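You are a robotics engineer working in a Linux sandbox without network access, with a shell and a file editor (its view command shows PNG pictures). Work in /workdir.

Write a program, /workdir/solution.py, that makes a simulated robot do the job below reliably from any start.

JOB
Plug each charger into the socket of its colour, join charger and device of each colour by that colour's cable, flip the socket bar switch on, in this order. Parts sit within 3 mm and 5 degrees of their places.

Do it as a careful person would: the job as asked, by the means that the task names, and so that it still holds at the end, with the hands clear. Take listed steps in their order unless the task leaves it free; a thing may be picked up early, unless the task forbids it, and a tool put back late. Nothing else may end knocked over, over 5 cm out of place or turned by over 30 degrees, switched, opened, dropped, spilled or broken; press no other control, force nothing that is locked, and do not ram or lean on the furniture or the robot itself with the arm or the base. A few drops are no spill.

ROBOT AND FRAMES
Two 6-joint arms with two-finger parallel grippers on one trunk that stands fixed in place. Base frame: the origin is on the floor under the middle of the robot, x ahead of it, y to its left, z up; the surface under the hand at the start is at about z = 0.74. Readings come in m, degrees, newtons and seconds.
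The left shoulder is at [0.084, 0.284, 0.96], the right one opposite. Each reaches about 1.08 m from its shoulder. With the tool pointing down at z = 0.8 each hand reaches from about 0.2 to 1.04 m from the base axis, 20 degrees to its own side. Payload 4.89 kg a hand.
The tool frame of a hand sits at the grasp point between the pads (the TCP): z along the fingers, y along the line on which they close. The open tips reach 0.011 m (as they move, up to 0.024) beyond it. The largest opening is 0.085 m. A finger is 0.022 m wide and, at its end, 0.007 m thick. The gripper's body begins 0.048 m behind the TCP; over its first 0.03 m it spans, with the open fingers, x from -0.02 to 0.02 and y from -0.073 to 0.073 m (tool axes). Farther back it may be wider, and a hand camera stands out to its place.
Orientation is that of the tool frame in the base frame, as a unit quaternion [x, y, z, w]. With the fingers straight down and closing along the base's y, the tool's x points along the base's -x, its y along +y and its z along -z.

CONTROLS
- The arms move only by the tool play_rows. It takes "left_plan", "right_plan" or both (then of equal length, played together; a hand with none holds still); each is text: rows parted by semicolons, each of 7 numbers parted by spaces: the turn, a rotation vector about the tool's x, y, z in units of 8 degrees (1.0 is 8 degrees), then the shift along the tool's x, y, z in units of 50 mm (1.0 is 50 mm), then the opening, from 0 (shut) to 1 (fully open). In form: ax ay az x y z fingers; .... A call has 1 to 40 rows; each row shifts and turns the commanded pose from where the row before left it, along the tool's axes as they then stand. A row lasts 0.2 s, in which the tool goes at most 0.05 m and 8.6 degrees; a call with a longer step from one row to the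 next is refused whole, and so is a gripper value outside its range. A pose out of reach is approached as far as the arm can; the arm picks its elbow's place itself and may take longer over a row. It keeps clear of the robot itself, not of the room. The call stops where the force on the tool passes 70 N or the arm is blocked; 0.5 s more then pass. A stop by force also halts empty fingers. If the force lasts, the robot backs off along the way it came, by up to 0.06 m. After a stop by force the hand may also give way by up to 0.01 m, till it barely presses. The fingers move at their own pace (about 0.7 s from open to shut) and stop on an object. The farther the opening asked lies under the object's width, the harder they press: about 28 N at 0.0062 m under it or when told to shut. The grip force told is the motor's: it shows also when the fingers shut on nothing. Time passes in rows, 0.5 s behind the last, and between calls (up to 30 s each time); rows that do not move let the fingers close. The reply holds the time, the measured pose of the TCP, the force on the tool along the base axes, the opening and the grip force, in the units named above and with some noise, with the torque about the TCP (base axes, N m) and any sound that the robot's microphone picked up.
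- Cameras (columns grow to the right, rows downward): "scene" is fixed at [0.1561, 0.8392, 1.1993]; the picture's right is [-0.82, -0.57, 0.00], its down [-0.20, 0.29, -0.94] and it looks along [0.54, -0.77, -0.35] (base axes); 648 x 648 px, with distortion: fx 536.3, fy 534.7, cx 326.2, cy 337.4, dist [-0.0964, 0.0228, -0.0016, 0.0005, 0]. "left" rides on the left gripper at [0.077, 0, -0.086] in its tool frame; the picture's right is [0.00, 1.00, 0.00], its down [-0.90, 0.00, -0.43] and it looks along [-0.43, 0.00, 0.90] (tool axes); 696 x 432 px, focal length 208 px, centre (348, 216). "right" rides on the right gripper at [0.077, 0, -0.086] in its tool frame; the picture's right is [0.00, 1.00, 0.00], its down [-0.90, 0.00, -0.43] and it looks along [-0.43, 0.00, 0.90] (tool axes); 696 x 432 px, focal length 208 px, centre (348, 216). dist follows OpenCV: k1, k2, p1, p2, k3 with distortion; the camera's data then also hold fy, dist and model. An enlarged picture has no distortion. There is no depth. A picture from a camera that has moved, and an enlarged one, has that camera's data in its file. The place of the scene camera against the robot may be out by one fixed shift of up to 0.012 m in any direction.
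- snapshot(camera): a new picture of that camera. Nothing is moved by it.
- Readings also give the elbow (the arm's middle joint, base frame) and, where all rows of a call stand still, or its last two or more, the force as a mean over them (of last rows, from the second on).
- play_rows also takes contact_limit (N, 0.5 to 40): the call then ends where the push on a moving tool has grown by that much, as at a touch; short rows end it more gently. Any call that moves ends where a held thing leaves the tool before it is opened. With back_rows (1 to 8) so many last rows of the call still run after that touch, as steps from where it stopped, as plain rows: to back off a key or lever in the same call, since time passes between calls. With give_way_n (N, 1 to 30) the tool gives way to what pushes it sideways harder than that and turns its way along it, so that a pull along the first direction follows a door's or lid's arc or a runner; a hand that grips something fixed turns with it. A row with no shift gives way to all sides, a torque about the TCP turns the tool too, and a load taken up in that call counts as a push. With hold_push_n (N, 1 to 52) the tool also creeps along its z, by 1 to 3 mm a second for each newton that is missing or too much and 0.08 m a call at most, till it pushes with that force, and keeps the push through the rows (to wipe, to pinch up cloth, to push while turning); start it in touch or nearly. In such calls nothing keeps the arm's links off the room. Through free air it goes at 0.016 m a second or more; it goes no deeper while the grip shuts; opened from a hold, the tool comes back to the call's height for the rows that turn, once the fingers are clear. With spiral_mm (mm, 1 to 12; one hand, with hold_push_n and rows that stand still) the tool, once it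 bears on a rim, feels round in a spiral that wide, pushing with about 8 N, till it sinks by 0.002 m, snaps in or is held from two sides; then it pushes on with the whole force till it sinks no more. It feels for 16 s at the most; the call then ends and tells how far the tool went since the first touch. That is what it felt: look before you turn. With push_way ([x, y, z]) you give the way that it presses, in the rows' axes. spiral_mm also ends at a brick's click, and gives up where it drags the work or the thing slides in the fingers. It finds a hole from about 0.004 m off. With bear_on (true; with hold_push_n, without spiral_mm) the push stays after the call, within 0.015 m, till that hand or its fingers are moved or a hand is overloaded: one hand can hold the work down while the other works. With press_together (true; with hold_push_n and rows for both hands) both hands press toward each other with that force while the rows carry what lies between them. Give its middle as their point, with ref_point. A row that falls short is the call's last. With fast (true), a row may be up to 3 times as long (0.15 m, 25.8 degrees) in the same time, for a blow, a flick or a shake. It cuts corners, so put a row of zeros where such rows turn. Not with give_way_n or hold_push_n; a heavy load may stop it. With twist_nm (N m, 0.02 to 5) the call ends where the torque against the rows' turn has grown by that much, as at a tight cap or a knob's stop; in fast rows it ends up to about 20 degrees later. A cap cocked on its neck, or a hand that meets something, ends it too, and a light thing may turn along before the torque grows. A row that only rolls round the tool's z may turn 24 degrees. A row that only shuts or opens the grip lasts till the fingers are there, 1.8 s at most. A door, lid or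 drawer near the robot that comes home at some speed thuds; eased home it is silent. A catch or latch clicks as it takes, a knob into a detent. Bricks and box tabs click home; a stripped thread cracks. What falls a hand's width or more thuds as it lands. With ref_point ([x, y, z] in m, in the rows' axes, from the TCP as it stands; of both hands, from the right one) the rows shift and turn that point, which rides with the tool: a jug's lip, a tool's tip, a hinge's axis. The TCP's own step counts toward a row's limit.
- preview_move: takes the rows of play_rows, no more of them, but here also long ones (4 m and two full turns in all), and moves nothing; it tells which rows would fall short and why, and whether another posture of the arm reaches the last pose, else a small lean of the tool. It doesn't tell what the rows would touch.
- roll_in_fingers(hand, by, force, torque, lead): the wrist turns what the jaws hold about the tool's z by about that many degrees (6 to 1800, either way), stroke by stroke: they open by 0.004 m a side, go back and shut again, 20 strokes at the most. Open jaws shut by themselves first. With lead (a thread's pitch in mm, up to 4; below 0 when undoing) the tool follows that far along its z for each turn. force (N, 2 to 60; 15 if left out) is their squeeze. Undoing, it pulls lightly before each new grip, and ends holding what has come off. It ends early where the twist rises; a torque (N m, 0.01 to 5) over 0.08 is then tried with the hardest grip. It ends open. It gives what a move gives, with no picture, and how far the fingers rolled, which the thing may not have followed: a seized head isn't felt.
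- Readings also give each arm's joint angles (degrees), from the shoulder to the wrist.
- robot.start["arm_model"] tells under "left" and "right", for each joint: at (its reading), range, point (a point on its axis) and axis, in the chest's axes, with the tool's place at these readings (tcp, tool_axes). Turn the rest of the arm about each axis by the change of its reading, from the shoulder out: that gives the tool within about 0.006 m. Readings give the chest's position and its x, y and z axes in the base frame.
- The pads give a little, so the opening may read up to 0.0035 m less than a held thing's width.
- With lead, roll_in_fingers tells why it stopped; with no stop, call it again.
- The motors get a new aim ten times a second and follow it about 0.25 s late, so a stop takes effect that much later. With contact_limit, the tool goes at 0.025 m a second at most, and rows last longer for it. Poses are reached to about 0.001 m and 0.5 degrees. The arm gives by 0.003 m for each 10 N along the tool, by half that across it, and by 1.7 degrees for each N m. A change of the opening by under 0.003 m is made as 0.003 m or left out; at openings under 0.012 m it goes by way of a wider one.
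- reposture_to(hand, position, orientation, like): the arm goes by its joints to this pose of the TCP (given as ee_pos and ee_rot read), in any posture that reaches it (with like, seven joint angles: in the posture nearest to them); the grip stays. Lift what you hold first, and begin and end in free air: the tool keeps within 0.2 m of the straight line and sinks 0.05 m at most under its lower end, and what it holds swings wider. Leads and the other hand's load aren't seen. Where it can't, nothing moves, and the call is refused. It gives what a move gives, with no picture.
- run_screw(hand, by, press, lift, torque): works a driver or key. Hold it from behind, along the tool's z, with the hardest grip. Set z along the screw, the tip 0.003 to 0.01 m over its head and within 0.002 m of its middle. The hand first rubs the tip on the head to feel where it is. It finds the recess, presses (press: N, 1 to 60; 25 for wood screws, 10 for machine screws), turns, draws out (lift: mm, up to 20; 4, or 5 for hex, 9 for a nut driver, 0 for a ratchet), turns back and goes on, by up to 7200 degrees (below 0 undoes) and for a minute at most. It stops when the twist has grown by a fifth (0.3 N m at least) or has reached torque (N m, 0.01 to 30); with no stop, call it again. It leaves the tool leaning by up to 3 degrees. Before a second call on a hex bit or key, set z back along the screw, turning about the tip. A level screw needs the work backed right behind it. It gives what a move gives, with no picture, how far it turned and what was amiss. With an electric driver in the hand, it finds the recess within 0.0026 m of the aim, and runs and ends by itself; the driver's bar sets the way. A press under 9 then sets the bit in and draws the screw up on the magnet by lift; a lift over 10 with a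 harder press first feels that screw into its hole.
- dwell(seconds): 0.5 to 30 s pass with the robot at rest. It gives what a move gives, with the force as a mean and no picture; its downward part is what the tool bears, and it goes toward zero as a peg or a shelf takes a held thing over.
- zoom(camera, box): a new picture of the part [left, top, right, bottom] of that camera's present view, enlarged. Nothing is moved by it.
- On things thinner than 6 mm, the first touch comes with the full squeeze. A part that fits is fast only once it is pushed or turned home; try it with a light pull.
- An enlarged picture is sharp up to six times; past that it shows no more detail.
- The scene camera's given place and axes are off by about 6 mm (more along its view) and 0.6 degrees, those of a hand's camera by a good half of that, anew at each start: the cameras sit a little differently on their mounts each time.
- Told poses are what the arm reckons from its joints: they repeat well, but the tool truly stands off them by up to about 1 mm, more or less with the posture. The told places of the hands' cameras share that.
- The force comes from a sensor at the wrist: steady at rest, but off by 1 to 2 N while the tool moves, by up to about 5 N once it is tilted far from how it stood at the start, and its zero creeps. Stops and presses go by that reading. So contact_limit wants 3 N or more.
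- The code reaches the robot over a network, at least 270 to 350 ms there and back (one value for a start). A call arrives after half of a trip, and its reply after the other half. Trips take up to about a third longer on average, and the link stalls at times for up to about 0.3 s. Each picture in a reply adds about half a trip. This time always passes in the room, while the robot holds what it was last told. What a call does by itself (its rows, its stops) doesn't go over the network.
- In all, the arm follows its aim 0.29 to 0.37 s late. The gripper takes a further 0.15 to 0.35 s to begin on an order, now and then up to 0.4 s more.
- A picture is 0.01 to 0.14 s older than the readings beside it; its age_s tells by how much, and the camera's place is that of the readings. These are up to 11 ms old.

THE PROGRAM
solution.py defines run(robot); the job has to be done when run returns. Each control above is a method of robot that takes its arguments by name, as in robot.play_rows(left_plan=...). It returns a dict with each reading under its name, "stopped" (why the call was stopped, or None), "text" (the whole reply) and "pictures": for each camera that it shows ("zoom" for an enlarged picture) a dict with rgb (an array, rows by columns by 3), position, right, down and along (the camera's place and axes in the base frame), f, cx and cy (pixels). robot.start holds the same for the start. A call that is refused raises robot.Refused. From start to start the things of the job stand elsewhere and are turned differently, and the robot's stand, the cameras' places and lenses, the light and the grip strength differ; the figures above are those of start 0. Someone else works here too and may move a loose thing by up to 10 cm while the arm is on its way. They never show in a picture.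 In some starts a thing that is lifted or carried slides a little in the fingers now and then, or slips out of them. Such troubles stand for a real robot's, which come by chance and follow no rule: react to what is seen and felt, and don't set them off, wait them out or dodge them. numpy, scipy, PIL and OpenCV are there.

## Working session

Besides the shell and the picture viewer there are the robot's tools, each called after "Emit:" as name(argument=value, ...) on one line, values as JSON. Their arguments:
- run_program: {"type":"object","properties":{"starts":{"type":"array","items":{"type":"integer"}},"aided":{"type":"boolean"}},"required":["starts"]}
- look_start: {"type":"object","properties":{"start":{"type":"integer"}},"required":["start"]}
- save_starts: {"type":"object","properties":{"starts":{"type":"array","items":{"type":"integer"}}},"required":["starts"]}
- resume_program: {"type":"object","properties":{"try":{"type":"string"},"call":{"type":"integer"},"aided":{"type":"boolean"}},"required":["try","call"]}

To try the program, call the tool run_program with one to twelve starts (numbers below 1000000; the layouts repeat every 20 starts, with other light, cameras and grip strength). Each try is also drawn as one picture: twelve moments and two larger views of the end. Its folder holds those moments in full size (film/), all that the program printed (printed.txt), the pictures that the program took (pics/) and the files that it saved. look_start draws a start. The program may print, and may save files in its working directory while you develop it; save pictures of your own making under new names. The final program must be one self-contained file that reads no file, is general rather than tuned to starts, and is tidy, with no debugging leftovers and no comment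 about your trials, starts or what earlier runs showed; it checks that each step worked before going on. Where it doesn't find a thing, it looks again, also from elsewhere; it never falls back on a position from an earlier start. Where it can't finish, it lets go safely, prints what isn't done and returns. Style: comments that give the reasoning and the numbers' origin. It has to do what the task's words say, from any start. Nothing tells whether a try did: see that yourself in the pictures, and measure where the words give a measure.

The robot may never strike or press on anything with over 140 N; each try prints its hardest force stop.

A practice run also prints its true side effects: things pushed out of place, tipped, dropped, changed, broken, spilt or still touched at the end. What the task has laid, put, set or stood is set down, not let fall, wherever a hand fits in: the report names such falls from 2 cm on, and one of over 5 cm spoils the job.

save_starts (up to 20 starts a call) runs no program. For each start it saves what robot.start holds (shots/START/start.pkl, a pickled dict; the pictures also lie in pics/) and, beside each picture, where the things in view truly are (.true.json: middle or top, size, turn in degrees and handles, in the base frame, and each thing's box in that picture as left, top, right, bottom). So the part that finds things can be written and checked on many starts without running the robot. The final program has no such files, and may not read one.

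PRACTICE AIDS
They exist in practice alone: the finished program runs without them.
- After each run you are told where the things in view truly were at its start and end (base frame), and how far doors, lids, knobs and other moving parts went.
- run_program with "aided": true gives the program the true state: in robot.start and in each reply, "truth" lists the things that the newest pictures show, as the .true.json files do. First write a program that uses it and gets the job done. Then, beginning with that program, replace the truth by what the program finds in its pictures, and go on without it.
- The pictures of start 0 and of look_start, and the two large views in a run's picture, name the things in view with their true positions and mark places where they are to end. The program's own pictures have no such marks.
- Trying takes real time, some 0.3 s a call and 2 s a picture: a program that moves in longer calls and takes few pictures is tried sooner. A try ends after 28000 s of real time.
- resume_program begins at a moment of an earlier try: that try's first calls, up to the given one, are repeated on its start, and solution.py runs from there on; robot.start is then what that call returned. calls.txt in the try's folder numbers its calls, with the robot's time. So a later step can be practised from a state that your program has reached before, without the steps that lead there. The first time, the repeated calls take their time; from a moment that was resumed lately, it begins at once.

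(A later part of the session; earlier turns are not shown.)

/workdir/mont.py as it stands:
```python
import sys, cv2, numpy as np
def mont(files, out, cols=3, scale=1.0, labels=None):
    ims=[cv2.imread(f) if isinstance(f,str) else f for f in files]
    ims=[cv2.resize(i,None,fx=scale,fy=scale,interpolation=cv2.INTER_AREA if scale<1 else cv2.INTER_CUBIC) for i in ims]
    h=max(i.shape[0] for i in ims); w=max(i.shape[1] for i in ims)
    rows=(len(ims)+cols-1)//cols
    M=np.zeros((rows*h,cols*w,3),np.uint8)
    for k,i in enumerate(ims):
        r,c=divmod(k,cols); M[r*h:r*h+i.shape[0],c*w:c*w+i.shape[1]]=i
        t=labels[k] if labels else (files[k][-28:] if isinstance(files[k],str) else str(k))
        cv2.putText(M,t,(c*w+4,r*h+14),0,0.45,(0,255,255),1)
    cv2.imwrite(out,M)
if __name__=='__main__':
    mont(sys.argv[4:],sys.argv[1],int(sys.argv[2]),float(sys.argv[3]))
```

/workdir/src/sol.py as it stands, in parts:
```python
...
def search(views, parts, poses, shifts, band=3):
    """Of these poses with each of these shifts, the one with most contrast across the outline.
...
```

View /workdir/v/a.png

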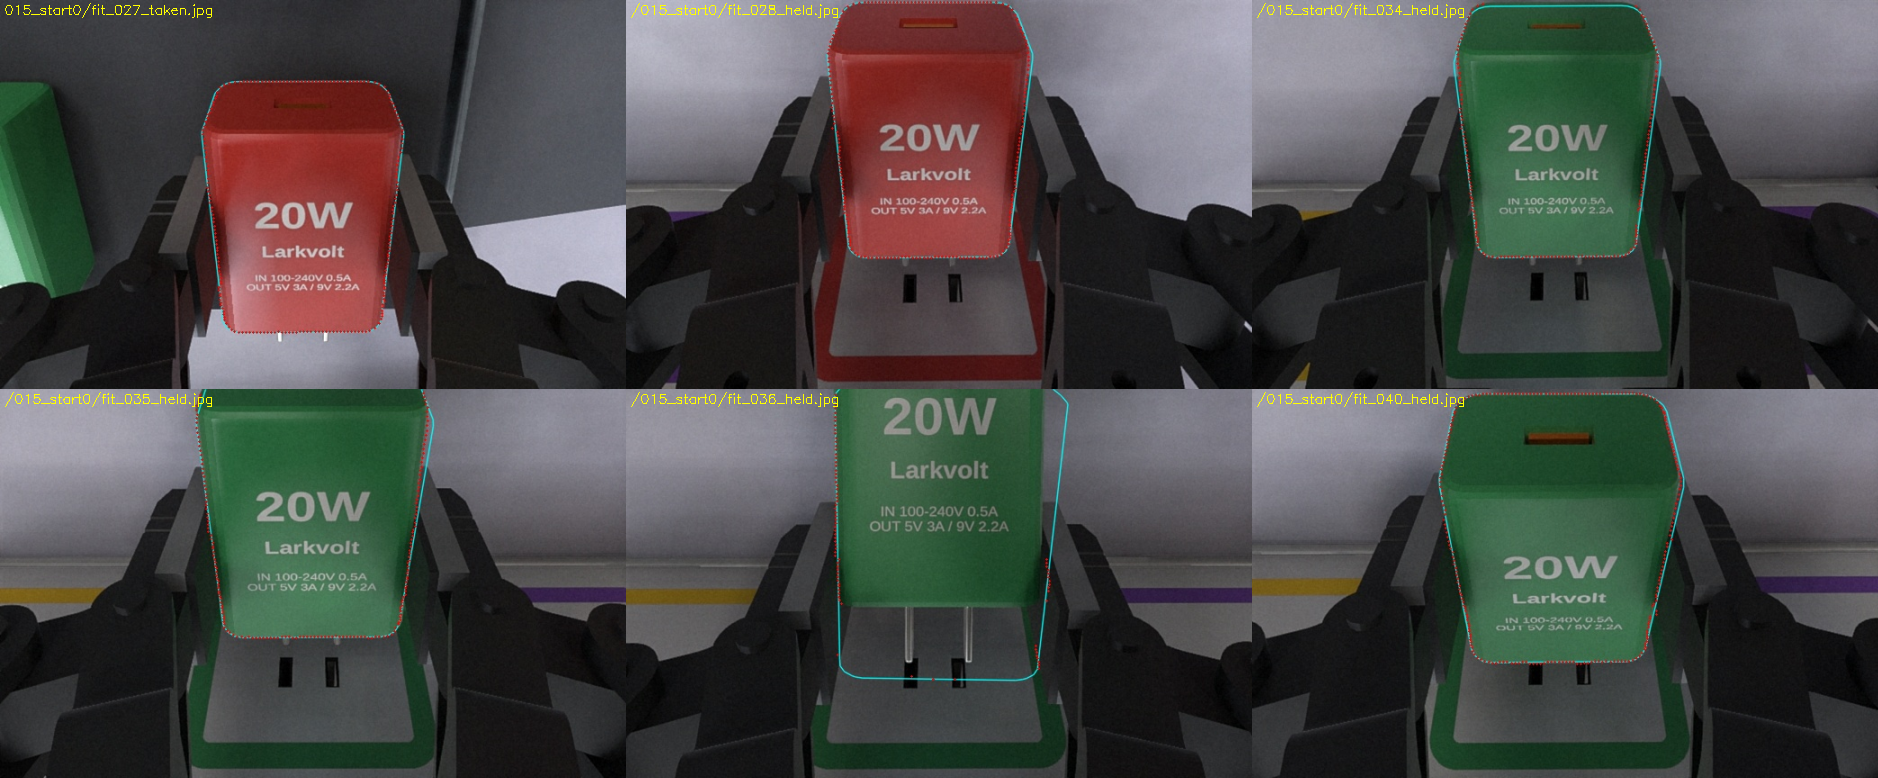

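```bash
cd /workdir && cat > tab.py <<'EOF'
import sys,re,glob,numpy as np
np.set_printoptions(precision=1,suppress=True,linewidth=200)
arr=lambda s:np.array(s.split(),float)
f=lambda a:' '.join('%.1f'%v for v in a)
for d in sorted(glob.glob('/workdir/runs/'+sys.argv[1])):
    print('#####',d.split('/')[-1]); out=''; last=None; t0=0; pend=None
    def flush():
        global out
        if out and (len(sys.argv)<3 or re.search(sys.argv[2],out.split('|')[0])): print(out)
        out=''
    for l in open(d+'/printed.txt'):
        if m:=re.match(r'===== (\w)\w+ (\w)[\w ]+? (\d) (\w)\w+ t (\d+)',l): flush(); out='%s%s%s %s|'%(m[1],m[2],m[3],m[5])
        elif m:=re.match(r'   fit (\d+) (taken|held) \[(.*)\] (.*)',l): last=(m[1],m[2],arr(m[3]),m[4])
        elif (m:=re.match(r'   believed \[(.*)\]',l)) and last:
            b=arr(m[1]); e=last[2]-b; c,s=np.cos(np.radians(b[3])),np.sin(np.radians(b[3]))
            out+=' %s#%s(%s;%s)'%(last[1][0].upper(),last[0],f([c*e[0]+s*e[1],c*e[1]-s*e[0],e[4]]),last[3]); last=None
        elif m:=re.match(r'   tip off \[(.*?)\]',l):
            if pend: out+=' %s[%s]'%(pend,f(arr(m[1]))); pend=None
        elif m:=re.match(r'   floor at (.*)',l): out+=' fl%.1f'%float(m[1])
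        elif m:=re.match(r'   [lr] t ([\d.]+) .* F \[(.*?)\] o ([\d.]+) (\{.*?\})',l):
            t=float(m[1]); F=arr(m[2]); sn='SNAP' if 'snap' in l else ''
            if "'contact_limit': 4" in m[4]: pend='t'
            elif 'spiral' in m[4]: pend='sp%.0fs%s'%(t-t0,sn)
            elif 'hold_push_n' in m[4] and 'bear_on' not in m[4]: pend='p%.0f%s'%(-F[0],sn)
            if 'left the tool' in l: out+=' DROP'
            t0=t
        elif m:=re.match(r'   (trouble|not there|elsewhere)(.*)',l): out+=' <'+(m[1]+m[2])[:60]+'>'
    flush()
EOF
python3 tab.py '015_*' '^.c' | cut -c1-420
```

```text
##### 015_start0
rc0 83| T#27(0.2 -1.3 -2.8;0.75) H#28(0.3 -1.0 -2.8;0.65) t[1.3 -0.4 -0.3] sp7s[10.9 -0.6 0.0] p21SNAP[16.8 -0.8 -1.7]
gc0 119| <trouble: the fingers closed to 0.0 mm, not 40.1 mm>
gc1 134| T#33(0.1 -1.0 -2.2;0.81) H#34(1.0 -0.7 -4.7;0.51) t[3.9 0.2 -0.5] p18[15.2 -0.1 -1.5] p29[24.0 0.1 -2.6] H#35(-7.8 -0.5 -2.8;0.56) t[2.6 0.3 1.3] p20[8.7 -0.3 -4.0] p26[20.5 0.0 -6.6] H#36(-4.6 0.8 16.2;0.20) <trouble: the green charger does not sit in the fingers as it>
gc2 188| T#39(0.2 -1.6 -1.8;0.71) H#40(0.6 -0.8 -1.5;0.66) t[0.9 -0.1 -0.5] sp6s[11.4 -0.2 -0.1] p22SNAP[16.6 -0.5 -1.7]
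yc0 223| <not there yellow charger> <trouble: the yellow charger is not to be seen>
yc1 264| <trouble: the yellow charger is not to be seen>
yc2 309| <trouble: the yellow charger is not to be seen>
yc3 354| <trouble: the yellow charger is not to be seen>
##### 015_start10
rc0 88| T#27(0.0 -0.4 -1.8;0.76) H#28(0.8 -0.5 -3.5;0.56) t[3.9 0.3 -0.5] p18[14.7 -0.1 -1.2] p31[19.6 -0.0 -2.2] H#29(-4.4 -0.3 -2.9;0.58) t[2.6 -0.1 0.0] p15SNAP[16.6 -0.4 -0.4]
gc0 135| T#32(0.0 0.0 -1.5;0.73) H#33(0.3 -0.4 -1.6;0.56) t[0.9 0.4 -0.1] sp5s[11.4 -0.3 0.8] p21SNAP[17.1 -0.3 -0.2]
yc0 169| T#36(-0.2 -0.7 -1.0;0.87) H#37(0.5 -0.4 -2.2;0.60) t[1.9 -0.5 0.2] sp5s[11.0 0.1 0.7] p22SNAP[17.0 0.0 -0.0]
pc0 204| T#40(0.2 0.1 0.0;0.85) H#41(0.1 0.1 -0.7;0.62) t[0.5 0.1 0.2] sp4s[10.7 1.1 1.1] p21SNAP[17.0 0.7 -0.1]
##### 015_start12
rc0 86| T#27(-0.4 0.3 -1.8;0.81) H#28(0.6 -0.1 -2.0;0.55) t[1.3 -0.1 0.3] sp4s[6.5 -0.3 0.4] p18SNAP[16.8 -0.2 -0.7]
gc0 120| T#31(-0.2 0.1 -1.3;0.83) H#32(-0.4 0.1 -1.2;0.55) t[-0.1 -0.3 -1.1] sp9s[10.6 0.4 1.2] p21SNAP[16.9 0.9 -0.4]
yc0 158| T#35(-0.2 0.2 -1.4;0.80) H#36(3.5 -0.1 -11.0;0.54) t[4.0 0.5 -0.3] p22[8.5 0.1 -6.4] p28[18.7 -0.1 -10.4] H#37(-11.8 -0.4 -5.8;0.31) <trouble: the yellow charger does not sit in the fingers as i>
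yc1 202| T#40(-0.4 0.8 -2.8;0.64) H#41(0.6 -0.0 -5.2;0.39) <trouble: the yellow charger does not sit in the fingers as i>
yc2 233| T#44(-0.4 0.4 -1.6;0.73) H#45(1.1 0.4 -4.7;0.49) t[3.9 0.6 -0.5] p20[12.5 0.6 -1.6] p30[20.1 0.5 -3.0] H#46(-8.1 0.0 2.0;0.54) t[1.0 -0.1 0.4] sp5s[10.8 0.7 0.7] p21SNAP[17.3 0.8 -0.5]
pc0 285| T#49(0.0 0.0 -1.0;0.90) H#50(-0.1 0.3 -1.4;0.52) t[0.2 -0.8 0.6] sp6s[10.2 0.1 1.3] p21SNAP[16.5 0.2 -0.1]
##### 015_start17
rc0 82| T#27(-0.4 0.1 -1.0;0.78) H#28(3.7 0.1 -10.4;0.55) t[4.7 -0.2 0.1] p26[5.1 -0.2 -1.3] p34[6.9 -0.3 -4.4] H#29(-6.4 0.4 13.0;0.43) t[-0.7 -0.4 -0.2] sp8s[7.4 0.2 1.7] p20SNAP[15.1 0.3 1.0]
gc0 136| T#32(-0.2 0.1 -0.8;0.89) H#33(-0.0 0.2 -1.9;0.53) t[-0.1 0.0 -0.6] sp6s[8.0 0.3 0.6] p20SNAP[15.9 0.3 -0.0]
yc0 172| T#36(-0.5 0.2 -1.6;0.68) H#37(1.3 -0.1 -15.5;0.45) t[1.1 0.0 -0.7] sp18s[1.7 0.2 -1.7] p25[2.4 0.2 -3.3] p33[4.2 0.3 -7.1] H#38(4.2 -0.3 -2.8;0.45) t[3.6 -0.4 0.7] p23[7.5 0.1 -1.2] p32[11.4 0.0 -6.9] H#39(-10.5 -0.5 11.6;0.37) <trouble: the yellow charger does not sit in the fingers as i>
yc1 249| T#42(-0.6 0.3 -1.4;0.67) H#43(0.8 -0.2 -5.1;0.43) t[3.8 -0.0 -0.2] p18[13.6 0.0 0.0] p34SNAP[16.2 -0.1 -0.5]
pc0 284| T#46(-0.4 0.0 -0.9;0.75) H#47(-0.1 0.1 -1.7;0.57) t[0.3 0.4 0.9] sp5s[9.7 -0.2 1.4] p21SNAP[15.7 -0.3 1.0]
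##### 015_start4
gc0 78| T#27(-0.6 -0.0 -3.4;0.68) H#28(1.0 0.5 -5.0;0.43) t[4.0 0.3 0.2] p20[12.6 -0.1 -1.0] p33[15.6 0.0 -2.0] H#29(-2.7 0.1 -2.9;0.42) t[1.2 0.1 1.4] sp5s[10.9 0.4 -0.6] p24[13.6 0.2 -1.4] p34[15.2 0.2 -2.1] H#30(-0.8 -0.2 -0.7;0.42) t[2.1 0.2 0.4] p19[12.5 0.3 -0.5] p34[15.2 0.0 -1.2] H#31(-2.1 0.0 -2.0;0.49) t[3.0 0.1 0.3] p19[15.1 -0.2 -0.4] p33[18.9 -0.3 -1.0] H#32(-3.4 0.0 -2.5;0.56) t[2.4 0.0 0.5] p16SNAP[16.
rc0 170| T#35(-0.4 0.2 -3.0;0.71) H#36(3.5 0.0 -11.0;0.54) t[3.9 0.1 -0.1] p24[5.9 -0.2 -3.3] p30[13.3 -0.2 -9.7] H#37(-10.7 -0.6 10.7;0.38) <trouble: the red charger does not sit in the fingers as it s>
rc1 208| T#40(-0.3 0.2 -3.7;0.70) H#41(3.1 0.2 -11.5;0.47) t[3.3 0.1 -0.0] p24[6.1 0.1 -4.7] p30[11.9 -0.1 -9.7] H#42(-9.4 -0.6 12.5;0.41) t[0.6 -0.0 0.3] sp8s[1.7 1.5 -2.3] p22[7.3 1.2 -9.4] p33[9.6 0.9 -11.1] H#43(-9.7 -0.4 4.4;0.31) <trouble: the red charger does not sit in the fingers as it s>
rc2 269| <elsewhere red charger [692.2 360.4 764.9 169.9   0.    0. ]> <elsewhere red charger [693.4 361.8 764.5  -3.4   0.    0. ]> <elsewhere red charger [695.  363.8 755.9 174.8   0.    0. ]> <trouble: the red charger lies out of reach>
rc3 283| <trouble: the red charger lies out of reach>
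##### 015_start5
rc0 79| T#27(0.0 -0.5 -1.6;0.92) H#28(-10.4 0.1 -6.7;0.21) <trouble: the red charger does not sit in the fingers as it s>
rc1 105| T#31(0.1 -0.8 -2.8;0.95) H#32(0.8 -0.1 -3.6;0.66) t[2.2 -0.1 -0.3] p13SNAP[18.2 0.5 -1.4]
gc0 134| <elsewhere green charger [529.5 253.4 778.3  10.7   0.    0. > T#37(0.0 -0.5 -1.2;0.87) H#38(1.1 -0.4 -2.7;0.63) t[1.4 -0.2 -0.3] sp5s[9.2 0.3 0.2] p19SNAP[17.0 0.2 -1.2]
pc0 172| <elsewhere purple charger [436.2 237.1 778.4   9.    0.    0.> T#43(-0.3 -0.9 -0.7;0.90) H#44(0.5 -0.2 -4.3;0.44) t[2.7 0.4 0.1] p19[13.1 0.8 -1.5] p29[21.4 0.6 -2.7] H#45(-8.4 -0.3 0.6;0.54) t[3.7 0.2 0.8] p16SNAP[17.0 0.1 0.0]
yc0 221| <elsewhere yellow charger [426.  315.8 779.9   7.2   0.    0.> T#50(-0.5 -0.4 -1.7;0.79) H#51(3.7 0.1 -10.7;0.54) t[3.7 -0.2 -0.6] p21[9.0 -0.2 -7.4] p27[19.2 0.0 -10.1] H#52(-7.3 0.2 -10.8;0.22) <trouble: the yellow charger does not sit in the fingers as i>
yc1 268| T#55(-0.2 -0.5 -1.6;0.75) H#56(3.6 -0.1 -10.8;0.50) t[4.0 -0.9 -0.9] p22[8.0 -0.6 -6.2] p27[17.4 -0.2 -10.9] H#57(-7.1 0.1 -7.2;0.24) <trouble: the yellow charger does not sit in the fingers as i>
yc2 311| T#60(-0.2 -0.3 -2.4;0.73) H#61(3.6 -0.3 -10.8;0.48) t[4.2 0.1 -0.3] p21[8.2 0.3 -6.3] p26[19.0 0.1 -10.1] H#62(-7.3 -0.4 -11.9;0.23) <trouble: the yellow charger does not sit in the fingers as i>
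yc3 355| T#65(0.4 0.3 19.4;0.55) H#66(-2.1 -0.3 24.8;0.43) t[0.5 -0.7 -0.5] sp18s[4.3 0.2 -0.7] p17[17.8 -0.8 -2.4] p32[20.3 -1.6 -2.6] H#67(-3.7 -0.5 38.0;0.35) <trouble: the yellow charger does not sit in the fingers as i>
```

```bash
cd /workdir && python3 tab.py '015_start1*' '^.[ws]' | cut -c1-520; python3 - <<'EOF'
from mont import mont
mont(['runs/015_start5/fit_027_taken.jpg','runs/015_start5/fit_028_held.jpg','runs/015_start5/fit_032_held.jpg'],'v/a.png',3,.8)
EOF
```

```text
##### 015_start10
rs0 239| fl0.7 T#46(0.4 -0.2 0.2;0.76) H#47(0.7 -0.9 0.7;0.66) t[2.4 -0.7 -0.8] p13SNAP[10.3 -0.1 -0.8]
ps0 299| fl-0.6 T#52(0.2 -0.0 -1.0;0.72) H#53(0.2 -0.3 2.2;0.62) t[1.2 -0.3 0.3] sp18s[4.1 -0.9 1.2] p15SNAP[9.6 -0.4 0.4]
gs0 384| fl-0.0 T#58(-0.0 -0.4 0.9;0.83) H#59(-0.5 -0.2 1.7;0.73) t[0.4 0.2 0.7] sp18s[3.8 0.0 0.3] p14SNAP[11.6 -2.2 0.2]
gw0 461| fl-0.2 T#64(0.2 -0.2 0.6;0.85) H#65(-0.7 -0.7 0.7;0.79) t[-0.7 -0.1 0.5] sp18s[5.1 0.5 0.6] p23SNAP[9.5 0.2 0.0]
rw0 525| fl-0.1 T#70(0.1 -0.5 0.4;0.86) H#71(-0.6 -0.5 0.7;0.73) t[-0.6 -0.0 0.4] sp18s[4.3 -0.4 0.8] p22SNAP[9.0 -0.7 0.3]
pw0 582| fl1.6 T#77(-0.2 -0.1 0.8;0.89) fl-0.5 T#80(0.0 0.0 0.3;0.86) H#81(-0.0 -0.1 0.2;0.85) t[-1.4 -0.1 0.1] sp18s[4.1 -0.3 -0.1] p22SNAP[9.5 -0.0 -1.7]
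yw0 678| fl-0.4 T#87(-0.1 -0.1 1.3;0.50) fl-1.2 T#90(-0.2 -0.1 -0.6;0.79) H#91(-0.2 -0.4 -0.9;0.87) t[-0.1 -0.1 -1.3] sp18s[4.8 0.2 -0.6] p22SNAP[10.1 0.2 -0.9]
ys0 774| <elsewhere yellow small plug [ 744.6 -272.3  747.6  -41.     > fl-1.6 T#97(-0.3 -0.9 -0.1;0.81) H#98(-0.9 -0.5 0.8;0.75) t[2.1 -0.2 -0.2] p13[10.9 -1.9 -0.5] p18[20.7 -4.5 -0.8] H#99(0.3 -0.2 -0.3;0.78) t[4.8 -0.3 -0.4] p9[22.1 -0.8 -0.5] p18[32.4 -3.2 -0.2] H#100(-0.9 0.1 1.0;0.81) <trouble: the opening for the yellow small plug is not where >
ys1 872| fl-1.5 T#106(-0.3 -0.3 -2.6;0.77) H#107(0.1 0.2 -2.5;0.79) t[1.0 -0.1 0.1] sp18s[6.4 -1.4 0.7] p12[14.3 -1.9 -0.5] p16SNAP[25.5 -3.7 0.0]
##### 015_start12
rs0 321| fl1.0 T#55(0.1 0.1 0.4;0.87) H#56(0.5 -0.3 1.4;0.74) t[1.5 -0.0 -0.1] sp18s[4.6 0.1 -0.3] p16SNAP[10.1 1.0 -0.7]
ps0 398| fl0.4 T#61(0.3 1.3 -0.6;0.76) H#62(-0.3 1.0 1.5;0.82) t[0.9 0.5 0.4] sp13s[3.7 -0.8 1.7] p16SNAP[7.5 -0.4 0.5]
gs0 476| fl0.9 T#67(-0.1 0.9 -0.3;0.81) H#68(-0.9 1.2 1.6;0.75) t[1.2 0.7 -0.1] sp18s[4.3 0.2 -0.6] p16SNAP[10.1 -0.6 -0.5]
gw0 553| fl0.5 T#73(0.1 0.3 0.7;0.88) H#74(0.1 0.1 1.6;0.76) t[0.3 -0.4 0.5] sp18s[5.1 0.0 -0.2] p22SNAP[11.3 -0.0 -1.0]
rw0 616| fl1.1 T#79(0.1 0.3 1.1;0.81) H#80(-0.1 0.2 1.5;0.79) t[-0.5 -0.1 1.0] sp18s[3.9 -0.2 0.2] p22SNAP[10.5 -0.0 -0.4]
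pw0 672| fl2.6 T#85(0.0 0.2 0.7;0.85) H#86(0.1 0.4 1.5;0.78) t[0.2 0.4 0.4] sp18s[4.9 0.7 -0.3] p22SNAP[10.8 0.3 -0.5]
yw0 732| fl0.5 T#92(0.1 0.8 0.3;0.62) fl-1.1 T#95(-0.1 0.3 -0.4;0.83) H#96(0.0 0.4 -0.8;0.87) t[-0.3 0.1 -0.2] sp18s[5.2 0.4 0.1] p21SNAP[11.0 -0.0 -2.1]
ys0 827| <elsewhere yellow small plug [ 705.  -264.2  749.4  -23.6    > fl6.6 <trouble: a finger met something beside the yellow small plug>
ys1 857| fl6.7 <trouble: a finger met something beside the yellow small plug>
ys2 880| fl6.7 <trouble: a finger met something beside the yellow small plug>
ys3 901| fl6.2 <trouble: a finger met something beside the yellow small plug>
##### 015_start17
rs0 320| fl-0.2 T#52(-0.1 0.1 0.2;0.79) H#53(-0.4 -1.0 1.2;0.73) t[0.1 0.1 0.5] sp18s[3.6 -1.6 2.4] p18[3.7 -1.6 1.5] p21SNAP[10.3 -2.0 0.7]
ps0 399| fl2.1 T#58(0.3 0.3 0.1;0.76) H#59(0.3 0.4 1.0;0.71) t[1.3 0.1 0.1] sp18s[4.1 -0.3 -0.1] p18[5.1 -0.0 -0.2] p22SNAP[10.5 0.8 -0.3]
gs0 484| fl3.5 <trouble: a finger met something beside the green small plug>
gs1 507| fl2.2 T#69(-0.2 0.5 0.7;0.75) H#70(-1.3 0.4 1.0;0.81) t[-1.4 0.6 0.4] sp18s[2.5 -0.7 2.2] p16[5.6 -1.9 0.6] p23SNAP[9.1 -2.0 0.7]
gw0 594| fl-0.1 T#75(0.0 -0.0 0.3;0.65) H#76(-0.8 -0.4 1.2;0.78) t[-0.2 0.6 -0.3] sp18s[4.2 0.3 -1.1] p25[4.5 0.7 -2.1] p31SNAP[10.0 0.5 -2.9]
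rw0 660| fl0.0 T#81(0.2 0.2 0.9;0.86) H#82(0.0 0.2 1.1;0.80) t[2.5 0.2 -0.2] p23[6.1 0.0 -0.4] p32SNAP[10.6 0.1 -0.2]
pw0 703| fl2.3 T#87(0.1 0.2 1.0;0.82) H#88(-0.5 0.2 1.0;0.79) t[-0.3 0.6 -0.7] sp18s[4.9 0.2 -0.3] p25[5.3 0.2 -0.7] p32SNAP[10.1 0.3 -0.1]
yw0 765| fl0.9 T#93(0.0 0.2 0.4;0.84) H#94(-1.1 0.1 1.2;0.75) t[1.9 0.3 0.5] sp18s[5.0 0.5 0.4] p25[5.7 0.5 0.5] p32SNAP[10.7 0.2 -0.6]
ys0 829| <elsewhere yellow small plug [ 656.8 -210.5  748.6  -19.9    > fl8.5 <trouble: a finger met something beside the yellow small plug>
ys1 859| fl7.4 <trouble: a finger met something beside the yellow small plug>
ys2 882| fl8.4 <trouble: a finger met something beside the yellow small plug>
ys3 904| fl8.1 <trouble: a finger met something beside the yellow small plug>
```

View /workdir/v/a.png

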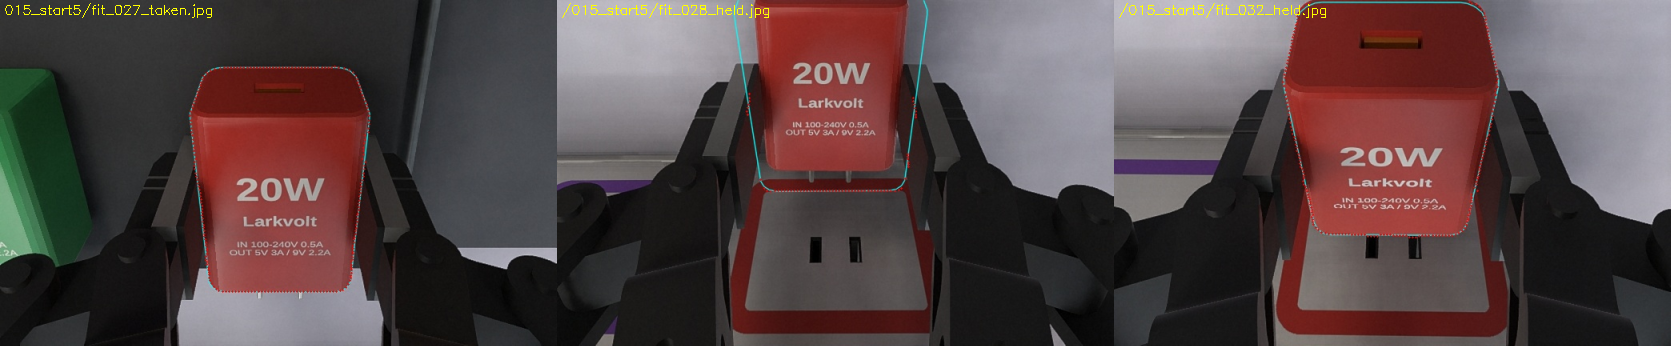

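```bash
cd /workdir && ls && wc -l src/sol.py && sed -n 1,420p src/sol.py
```

```text
build.py
cal0.py
cal1.py
cal2.py
cal3.py
cal4.py
col.py
kin.py
lm.py
m1.py
m2.py
m3.py
m4.py
m5.py
mock.py
mont.py
orth.py
pf.py
pf2.py
pics
pl.py
runs
shots
solution.py
src
start0
t1.py
t2.py
t3.py
t4.py
t5.py
tab.py
tmp
v
vis0.py
1215 src/sol.py
"""Plug in the chargers, cable each to the device of its colour, and switch the socket bar on.

Everything is found with the two hand cameras: first roughly by colour, then closely by fitting
a thing's outline to two pictures taken from either side of it. The left hand serves the socket
bar. The devices lie on a loose board, so one hand holds that down while the other pushes a plug in.

Units are mm, degrees and newtons, in the base frame. A pose is [x, y, z, yaw, pitch, roll]; a
plug points along its own x, and a port's x leads into it.
"""
import pickle  #D
from collections import namedtuple

import cv2
import numpy as np
from scipy import ndimage
from scipy.optimize import least_squares
from scipy.spatial.transform import Rotation

X, Y, Z = np.eye(3)
LOG = []  #D
RESUME, STOP_AFTER = None, 99  #D
np.set_printoptions(precision=1, suppress=True, linewidth=200)  #D

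# The robot, from its data sheet and its arm model.
DOWN = np.diag([-1.0, 1.0, -1.0])         # tool axes with the fingers straight down
CAMERA = np.array([77.0, 0.0, -86.0])     # a hand camera's place in the tool frame
CAMERA_AXES = np.array([[0, -0.9025, -0.4307], [1, 0, 0], [0, -0.4307, 0.9025]])
FOCAL, PICTURE = 208.0, np.array([696, 432])
FINGERTIP = 24.0                          # how far nearly shut fingers reach beyond the TCP
OPEN = 85.0
STIFFNESS = 3.2                           # N per mm that the arm gives to a level push

# Heights of the parts over the desk. They only start a search; each is measured before a touch.
DESK = 740.0
BOARD_TOP = DESK + 28
SOCKET_LEVEL = DESK + 39.5
TALLEST_DEVICE = DESK + 62
CARRY = DESK + 51                         # over tray rims and cables, yet only a short drop
CLEAR = DESK + 120                        # a TCP this high takes the fingertips over everything
MAP_CORNER = np.array([250, -700])        # plans of the desk: one pixel a mm, from this corner
MAP_SIZE = (850, 1400)

# Ranges of hue, and least saturation, once the picture's colour cast is taken out.
HUES = {"red": (-18, 16, 0.30), "yellow": (39, 70, 0.35), "green": (100, 170, 0.18),
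        "purple": (252, 310, 0.20), "wood": (18, 39, 0.28)}
# Weights of R, G and B that set each colour off from grey.
TINTS = {"red": (1, -0.5, -0.5), "yellow": (0.6, 0.4, -1), "green": (-0.8, 1, -0.2),
         "purple": (0.2, -1, 0.8)}
COLOURS = tuple(TINTS)

# The parts' own sizes. body and nose (prongs or metal shell): length, width, height; level: the
# usual height of its middle where it lies; slot: the opening it goes into; push: a third more
# than it takes to snap it home.
Kind = namedtuple("Kind", "name body rounding nose level slot push")
CHARGER = Kind("charger", (56.5, 40.1, 27.1), 5.0, (15.8, 14.0, 6.3), DESK + 35, None, 28)
WIDE = Kind("wide plug", (23.5, 16.1, 9.0), 2.5, (10.0, 12.0, 4.6), DESK + 8, (12.35, 4.85), 28)
SMALL = Kind("small plug", (23.5, 12.6, 8.1), 2.5, (6.7, 7.5, 2.6), DESK + 8, (9.25, 3.42), 20)
ROCKER = Kind("rocker", (39.0, 21.0, 5.5), 0.8, None, DESK + 81, None, None)
PLUGS = WIDE, SMALL


class Trouble(Exception):
    """A step did not work out; the message says what was seen or felt."""


# ---------------------------------------------------------------- geometry

def turned(yaw=0.0, pitch=0.0, roll=0.0):
    """Axes turned by these angles; a pitch above zero lifts the x axis."""
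    return Rotation.from_euler("ZYX", [yaw, -pitch, roll], degrees=True).as_matrix()


def angles(axes):
    return Rotation.from_matrix(axes).as_euler("ZYX", degrees=True) * [1, -1, 1]


def tool(yaw=0.0, pitch=0.0, roll=0.0):
    """Tool axes, fingers down and the camera behind; a pitch above zero swings them forward."""
    return turned(yaw, pitch, roll) @ DOWN


def level(point, yaw=0.0):
    return np.r_[point[:3], yaw, 0.0, 0.0]


def placed(points, pose):
    return np.asarray(points, float) @ turned(*pose[3:]).T + pose[:3]


def shifted(pose, ahead=0.0, left=0.0, up=0.0):
    return np.r_[pose[:3] + turned(pose[3]) @ [ahead, left, up], pose[3:]]


def wrapped(angle):
    return (angle + 180) % 360 - 180


def distance(a, b):
    return np.linalg.norm(a[:2] - b[:2])


def grid(spans, step):
    """All points of a grid that reaches so far to both sides along each axis."""
    axes = [np.arange(-int(span / step), int(span / step) + 1) * step for span in spans]
    return np.stack(np.meshgrid(*axes, indexing="ij"), -1).reshape(-1, len(spans))


def corners(half):
    return np.array([[i, j, k] for i in (-1, 1) for j in (-1, 1) for k in (-1, 1)]) * half


def tip(kind):
    """How far the end of the nose stands ahead of the body's middle."""
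    return kind.body[0] / 2 + kind.nose[0]


# ---------------------------------------------------------------- pictures

class View:
    """A hand camera's picture with its geometry, corrected for how the camera really sits."""

    def __init__(self, picture, offset, mount, cast):
        self.picture, self.cast = picture, cast
        self.focal = picture["f"]
        self.centre = np.array([picture["cx"], picture["cy"]]) - 0.5
        told = np.array([picture["right"], picture["down"], picture["along"]]).T
        told = Rotation.from_matrix(told).as_matrix()
        self.eye = np.array(picture["position"]) * 1000 - offset + told @ mount[:3]
        self.axes = told @ Rotation.from_rotvec(mount[3:] / 1000).as_matrix()
        self.layers = {}

    def pixel(self, points):
        seen = (np.asarray(points) - self.eye) @ self.axes
        return self.centre + self.focal * seen[..., :2] / seen[..., 2:]

    def ray(self, pixels):
        flat = (np.asarray(pixels) - self.centre) / self.focal
        return np.concatenate([flat, np.ones_like(flat[..., :1])], -1) @ self.axes.T

    def shows(self, points):
        pixels = self.pixel(points)
        return (pixels > 0).all() and (pixels < self.picture["rgb"].shape[1::-1]).all()

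    def layer(self, name):
        """How strongly each pixel shows a colour, is 'not' that colour, or is dark.

        All are ratios to the brightness, so that shade and exposure matter little."""
        if name not in self.layers:
            rgb = cv2.GaussianBlur(self.picture["rgb"].astype(np.float32), (0, 0), 0.9)
            brightness = rgb.mean(2) + 15
            if name in ("dark", "metal"):
                self.layers[name] = -60 * np.log(brightness)
            elif name.startswith("not "):
                self.layers[name] = -self.layer(name[4:])
            else:
                self.layers[name] = 100 * (rgb @ np.float32(TINTS[name])) / brightness
        return self.layers[name]

    def mask(self, colour):
        if "hsv" not in self.layers:
            rgb = cv2.GaussianBlur(self.picture["rgb"].astype(np.float32), (0, 0), 0.7)
            self.layers["hsv"] = cv2.cvtColor(rgb / np.float32(255 * self.cast), cv2.COLOR_RGB2HSV)
        hue, saturation, value = cv2.split(self.layers["hsv"])
        low, high, least = HUES[colour]
        inside = ((hue - low) % 360 < high - low) & (saturation > least) & (value > 0.1)
        return inside.astype(np.float32)

    @staticmethod
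    def sample(image, pixels):
        column, row = np.moveaxis(np.rint(pixels).astype(int), -1, 0)
        return image[row.clip(0, image.shape[0] - 1), column.clip(0, image.shape[1] - 1)]

    def plan(self, image, z, corner=MAP_CORNER, size=MAP_SIZE, scale=1.0):
        """An image of this view laid onto the level plane z: columns along x, rows along y."""
        lens = np.array([[self.focal, 0, self.centre[0]], [0, self.focal, self.centre[1]], Z])
        warp = lens @ self.axes.T @ np.c_[scale * X, scale * Y, np.r_[corner, z] - self.eye]
        return cv2.warpPerspective(image, warp, size, flags=cv2.INTER_LINEAR | cv2.WARP_INVERSE_MAP)

    def edges(self, name, pixels, normals, reach):
        """Along each normal, the place within reach where a layer falls most steeply."""
        steps = np.arange(-reach - 1, reach + 1.01, 0.25)
        across = normals[:, None] * steps[:, None]
        along = (normals[:, ::-1] * [-1, 1])[:, None] * np.arange(-2, 3)[:, None]
        places = pixels[:, None, None] + across[:, :, None] + along[:, None]
        profile = ndimage.map_coordinates(self.layer(name), [places[..., 1], places[..., 0]],
                                          order=1, cval=np.nan).mean(2)
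        fall = -4 * ndimage.gaussian_filter1d(np.nan_to_num(profile), 3, order=1, mode="nearest")
        if name == "metal":               # bright or dark, by what it mirrors
            fall = abs(fall)
        peak = fall.argmax(1).clip(1, len(steps) - 2)
        before, top, after = (fall[np.arange(len(peak)), peak + k] for k in (-1, 0, 1))
        found = ~np.isnan(profile).any(1) & (abs(steps[peak]) < reach + 0.3) & (top > 1)
        offset = steps[peak] + (before - after) / (8 * (before - 2 * top + after) - 1e-9)
        return pixels + normals * offset[:, None], found


def colour_cast(rgb):
    """The tint of the room's grey things, which fill most of a wide picture."""
    rgb = rgb.reshape(-1, 3).astype(float)
    brightness = rgb.mean(1)
    grey = (np.ptp(rgb, axis=1) < 0.25 * rgb.max(1)) & (brightness > 40) & (brightness < 235)
    return np.median(rgb[grey] / brightness[grey, None], 0)


# ---------------------------------------------------------------- outlines of things

# One convex piece of a thing: the layer it shows in, its vertices, and which of its outline counts.
Part = namedtuple("Part", "layer vertices counts", defaults=[None])


def rounded_box(size, radius, chamfer):
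    length, width, height = size
    arc = np.linspace(0, np.pi / 2, 5)
    return np.array([(end * (length / 2 - back),
                      side * (width / 2 - radius + (radius - inset) * np.cos(a)),
                      top * (height / 2 - radius + (radius - inset) * np.sin(a)))
                     for end in (-1, 1) for back, inset in ((0, chamfer), (chamfer, 0))
                     for side in (-1, 1) for top in (-1, 1) for a in arc])


def upright(width, height):
    return corners([0, width / 2, height / 2])[:4]


def shape(colour, kind, held=False):
    if kind in (CHARGER, ROCKER):
        return [Part(colour, rounded_box(kind.body, kind.rounding, kind.rounding / 4))]

    def body_counts(points):
        # The cable hides the middle of the rear edge, and the pads hide the sides.
        x, y = points[:, 0], points[:, 1]
        return ((x > -10) | (abs(y) > 3.4)) & ((abs(x) > 10.5) | (not held))

    front = kind.body[0] / 2
    shell = rounded_box(kind.nose, 1.0 if kind is SMALL else 0.1, 0.05)
    return [Part(colour, rounded_box(kind.body, kind.rounding, 0.4), body_counts),
            Part("metal", shell + (front + kind.nose[0] / 2) * X,
                 lambda points: points[:, 0] > front + 3.5)]


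def port_shape(colour, kind):
    if kind is not CHARGER:
        return [Part("dark", upright(*kind.slot))]

    def straight(points):
        return (abs(points[:, 1]) < 21) | (abs(points[:, 2]) < 15)

    # A socket has a coloured frame with round corners, 5.3 mm wide.
    return [Part(colour, upright(63.0, 51.7), straight),
            Part("not " + colour, upright(52.4, 41.1), straight)]


def outline(view, part, pose, gap=4):
    """Points of a part along its outline in a view, with their outward normals in the picture."""
    pixels = view.pixel(placed(part.vertices, pose))
    hull = cv2.convexHull(pixels.astype(np.float32), returnPoints=False)[:, 0]
    points, normals = [], []
    for i, j in zip(hull, np.roll(hull, -1)):
        side = pixels[j] - pixels[i]
        count = int(np.linalg.norm(side) / gap)
        for k in range(count):
            normal = side[::-1] * [1, -1] / np.linalg.norm(side)
            normals.append(normal * np.sign(normal @ (pixels[i] - pixels[hull].mean(0))))
            points.append(part.vertices[i] + (part.vertices[j] - part.vertices[i]) * (k + 0.5) / count)
    points, normals = np.reshape(points, (-1, 3)), np.reshape(normals, (-1, 2))
    counts = part.counts(points) if part.counts else slice(None)
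    return points[counts], normals[counts]


def search(views, parts, poses, shifts, band=3):
    """Of these poses with each of these shifts, the one with most contrast across the outline.

    Each side weighs the same, or a long dark line would pass for a slot."""
    best, best_score = None, -np.inf
    for pose in poses:
        score = np.zeros(len(shifts))
        for view in views:
            moved = view.pixel(pose[:3] + shifts) - view.pixel(pose[:3])
            for part in parts:
                points, normals = outline(view, part, pose, gap=6)
                pixels = view.pixel(placed(points, pose)) + moved[:, None]
                layer = cv2.GaussianBlur(view.layer(part.layer), (0, 0), band / 3)
                contrast = np.tanh((view.sample(layer, pixels - band * normals)
                                    - view.sample(layer, pixels + band * normals)) / 20)
                side = np.rint(np.arctan2(*normals.T) / (np.pi / 2)).astype(int) % 4
                weights = 1 / np.bincount(side)[side]
                score += abs(contrast) @ weights / 2 if part.layer == "metal" else contrast @ weights
        if score.max() > best_score:
            best, best_score = np.r_[pose[:3] + shifts[score.argmax()], pose[3:]], score.max()
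    return best


def fit(views, parts, pose, leeway, off, tag=None):
    """Pull a pose onto the edges in the pictures, which may at first lie so many mm off.

    leeway is how far each of the pose's numbers may be out. Returns the pose and the share of
    its outline that then lies on an edge."""
    start, leeway = np.array(pose, float), np.array(leeway, float)
    change = np.zeros(6)                  # in units of the leeway
    pixels_off = off * views[0].focal / np.linalg.norm(start[:3] - views[0].eye)
    for reach in [*np.geomspace(max(pixels_off, 4), 3, 4), 3]:
        pose, matches, total = start + change * leeway, [], 0
        for view in views:
            for part in parts:
                points, normals = outline(view, part, pose)
                # Any edge passes for metal, so that counts only once the body is nearly right.
                if len(points) and (part.layer != "metal" or reach < 9):
                    edge, found = view.edges(part.layer, view.pixel(placed(points, pose)),
                                             normals, reach)
                    matches.append((view, points[found], normals[found], edge[found]))
                    total += len(points)

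        def misses(trial):
            axes, middle = turned(*(start + trial * leeway)[3:]), (start + trial * leeway)[:3]
            return np.concatenate([((view.pixel(points @ axes.T + middle) - edge) * normals).sum(1)
                                   for view, points, normals, edge in matches] + [[]])

        def costs(trial, noise=max(0.6, reach / 5)):
            off = misses(trial) / noise   # Cauchy's loss, so that a foreign edge counts little
            return np.r_[np.sign(off) * np.sqrt(np.log1p(off ** 2)), 1.5 * trial]

        change = least_squares(costs, change, method="lm", xtol=1e-4, ftol=1e-5).x
    pose, support = start + change * leeway, (abs(misses(change)) < 1.5).sum() / max(total, 1)
    if tag: draw(tag, views, parts, pose, matches, support)  #D
    return pose, support


def draw(tag, views, parts, pose, matches, support):  #D
    print("   fit", len(LOG), tag, pose, "%.2f" % support)  #D
    ims = {id(v): v.picture["rgb"][..., ::-1].copy() for v in views}  #D
    for v in views:  #D
        for part in parts:  #D
            hull = cv2.convexHull(v.pixel(placed(part.vertices, pose)).astype(np.float32))  #D
            cv2.polylines(ims[id(v)], [(hull * 16).astype(np.int32)], True, (255, 255, 0), 1, cv2.LINE_AA, 4)  #D
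    for v, _, _, edge in matches:  #D
        for u in edge: cv2.circle(ims[id(v)], tuple(np.rint(u).astype(int)), 1, (0, 0, 255), -1)  #D
    cv2.imwrite("fit_%03d_%s.jpg" % (len(LOG), tag), np.hstack(list(ims.values())))  #D
#D
#D
# ---------------------------------------------------------------- finding things by colour

def disc(diameter):
    return cv2.getStructuringElement(cv2.MORPH_ELLIPSE, (diameter, diameter))


def patches(view, colour, z, thinnest, gaps=1):
    """Patches of a colour on the plane z, thin lines left out: (pose, length, width) of each."""
    plan = (view.plan(view.mask(colour), z) > 0.5).astype(np.uint8)
    plan = cv2.morphologyEx(plan, cv2.MORPH_CLOSE, disc(gaps))
    contours = cv2.findContours(cv2.morphologyEx(plan, cv2.MORPH_OPEN, disc(thinnest)),
                                cv2.RETR_EXTERNAL, cv2.CHAIN_APPROX_SIMPLE)[0]
    for contour in contours:
        middle, (length, width), yaw = cv2.minAreaRect(contour)
        if width > length:
            length, width, yaw = width, length, yaw + 90
        yield level(np.r_[middle + MAP_CORNER, z], wrapped(yaw)), length + 1, width + 1


def places_in(plan):
    return np.argwhere(plan)[:, ::-1] + MAP_CORNER


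def middle_of_things(view, side):
    """The middle of the stretch that coloured things take up on one side of the desk, or None."""
    coloured = sum(view.mask(colour) for colour in COLOURS)
    plan = (view.plan(coloured, BOARD_TOP) > 0.5).astype(np.uint8)
    places = places_in(cv2.morphologyEx(plan, cv2.MORPH_OPEN, disc(7)))
    places = places[places[:, 1] * side > 0]
    return np.percentile(places, [1, 99], axis=0).mean(0) if len(places) > 2000 else None


# A rectangle on the desk: the pose of its middle, and half its length and width.
Area = namedtuple("Area", "pose half")


def within(area, points, margin=0.0):
    local = (points[..., :2] - area.pose[:2]) @ turned(area.pose[3])[:2, :2]
    return (abs(local) < np.add(area.half, margin)).all(-1)


def find_board(view):
    """The devices' board, heading away from the robot. Its near side adds some 15 mm to it."""
    for pose, length, width in patches(view, "wood", BOARD_TOP, 3):
        if 300 < length < 480 and 150 < width < 240:
            pose[3] = wrapped(2 * (pose[3] + 90)) / 2
            return Area(pose, np.array([width, length]) / 2)
    return None


def find_rests(view, board):
    """Places on the board's far half with bare wood all round, wide enough for shut fingers."""
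    bare = cv2.morphologyEx((view.plan(view.mask("wood"), BOARD_TOP) > 0.5).astype(np.uint8),
                            cv2.MORPH_CLOSE, disc(3))
    places = places_in(ndimage.distance_transform_edt(bare) > 15)
    return places[within(Area(shifted(board.pose, board.half[0]), board.half), places)]


def find_device(view, board, colour):
    """The middle of a device's near side, which holds its port."""
    plan = (view.plan(view.mask(colour), BOARD_TOP) > 0.5).astype(np.uint8)
    plan[plan > 0] = within(board, places_in(plan), 5)
    labels, count = ndimage.label(plan)
    if not count:
        return None
    # A phone shows only a rim of colour, so the largest patch counts with all that it encloses.
    rim = np.argwhere(labels == 1 + np.bincount(labels[labels > 0] - 1).argmax())[:, ::-1]
    solid = cv2.fillConvexPoly(np.zeros_like(plan), cv2.convexHull(rim.astype(np.int32)), 1)
    axes = turned(board.pose[3])[:2, :2]
    local = places_in(solid) @ axes
    if len(local) < 1500:
        return None
    near = local[local[:, 0] < local[:, 0].min() + 12]
    front = axes @ [np.percentile(near[:, 0], 10), near[:, 1].mean()]
    return level(np.r_[front, BOARD_TOP + 10], board.pose[3])


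def find_clearings(view):
    """Places on the desk with no colour and no edge within 28 mm: room for a plug and fingers."""
    shade = cv2.GaussianBlur(view.plan(view.layer("dark"), DESK + 4), (0, 0), 2)
    busy = np.hypot(*np.gradient(shade)) > 0.9
```

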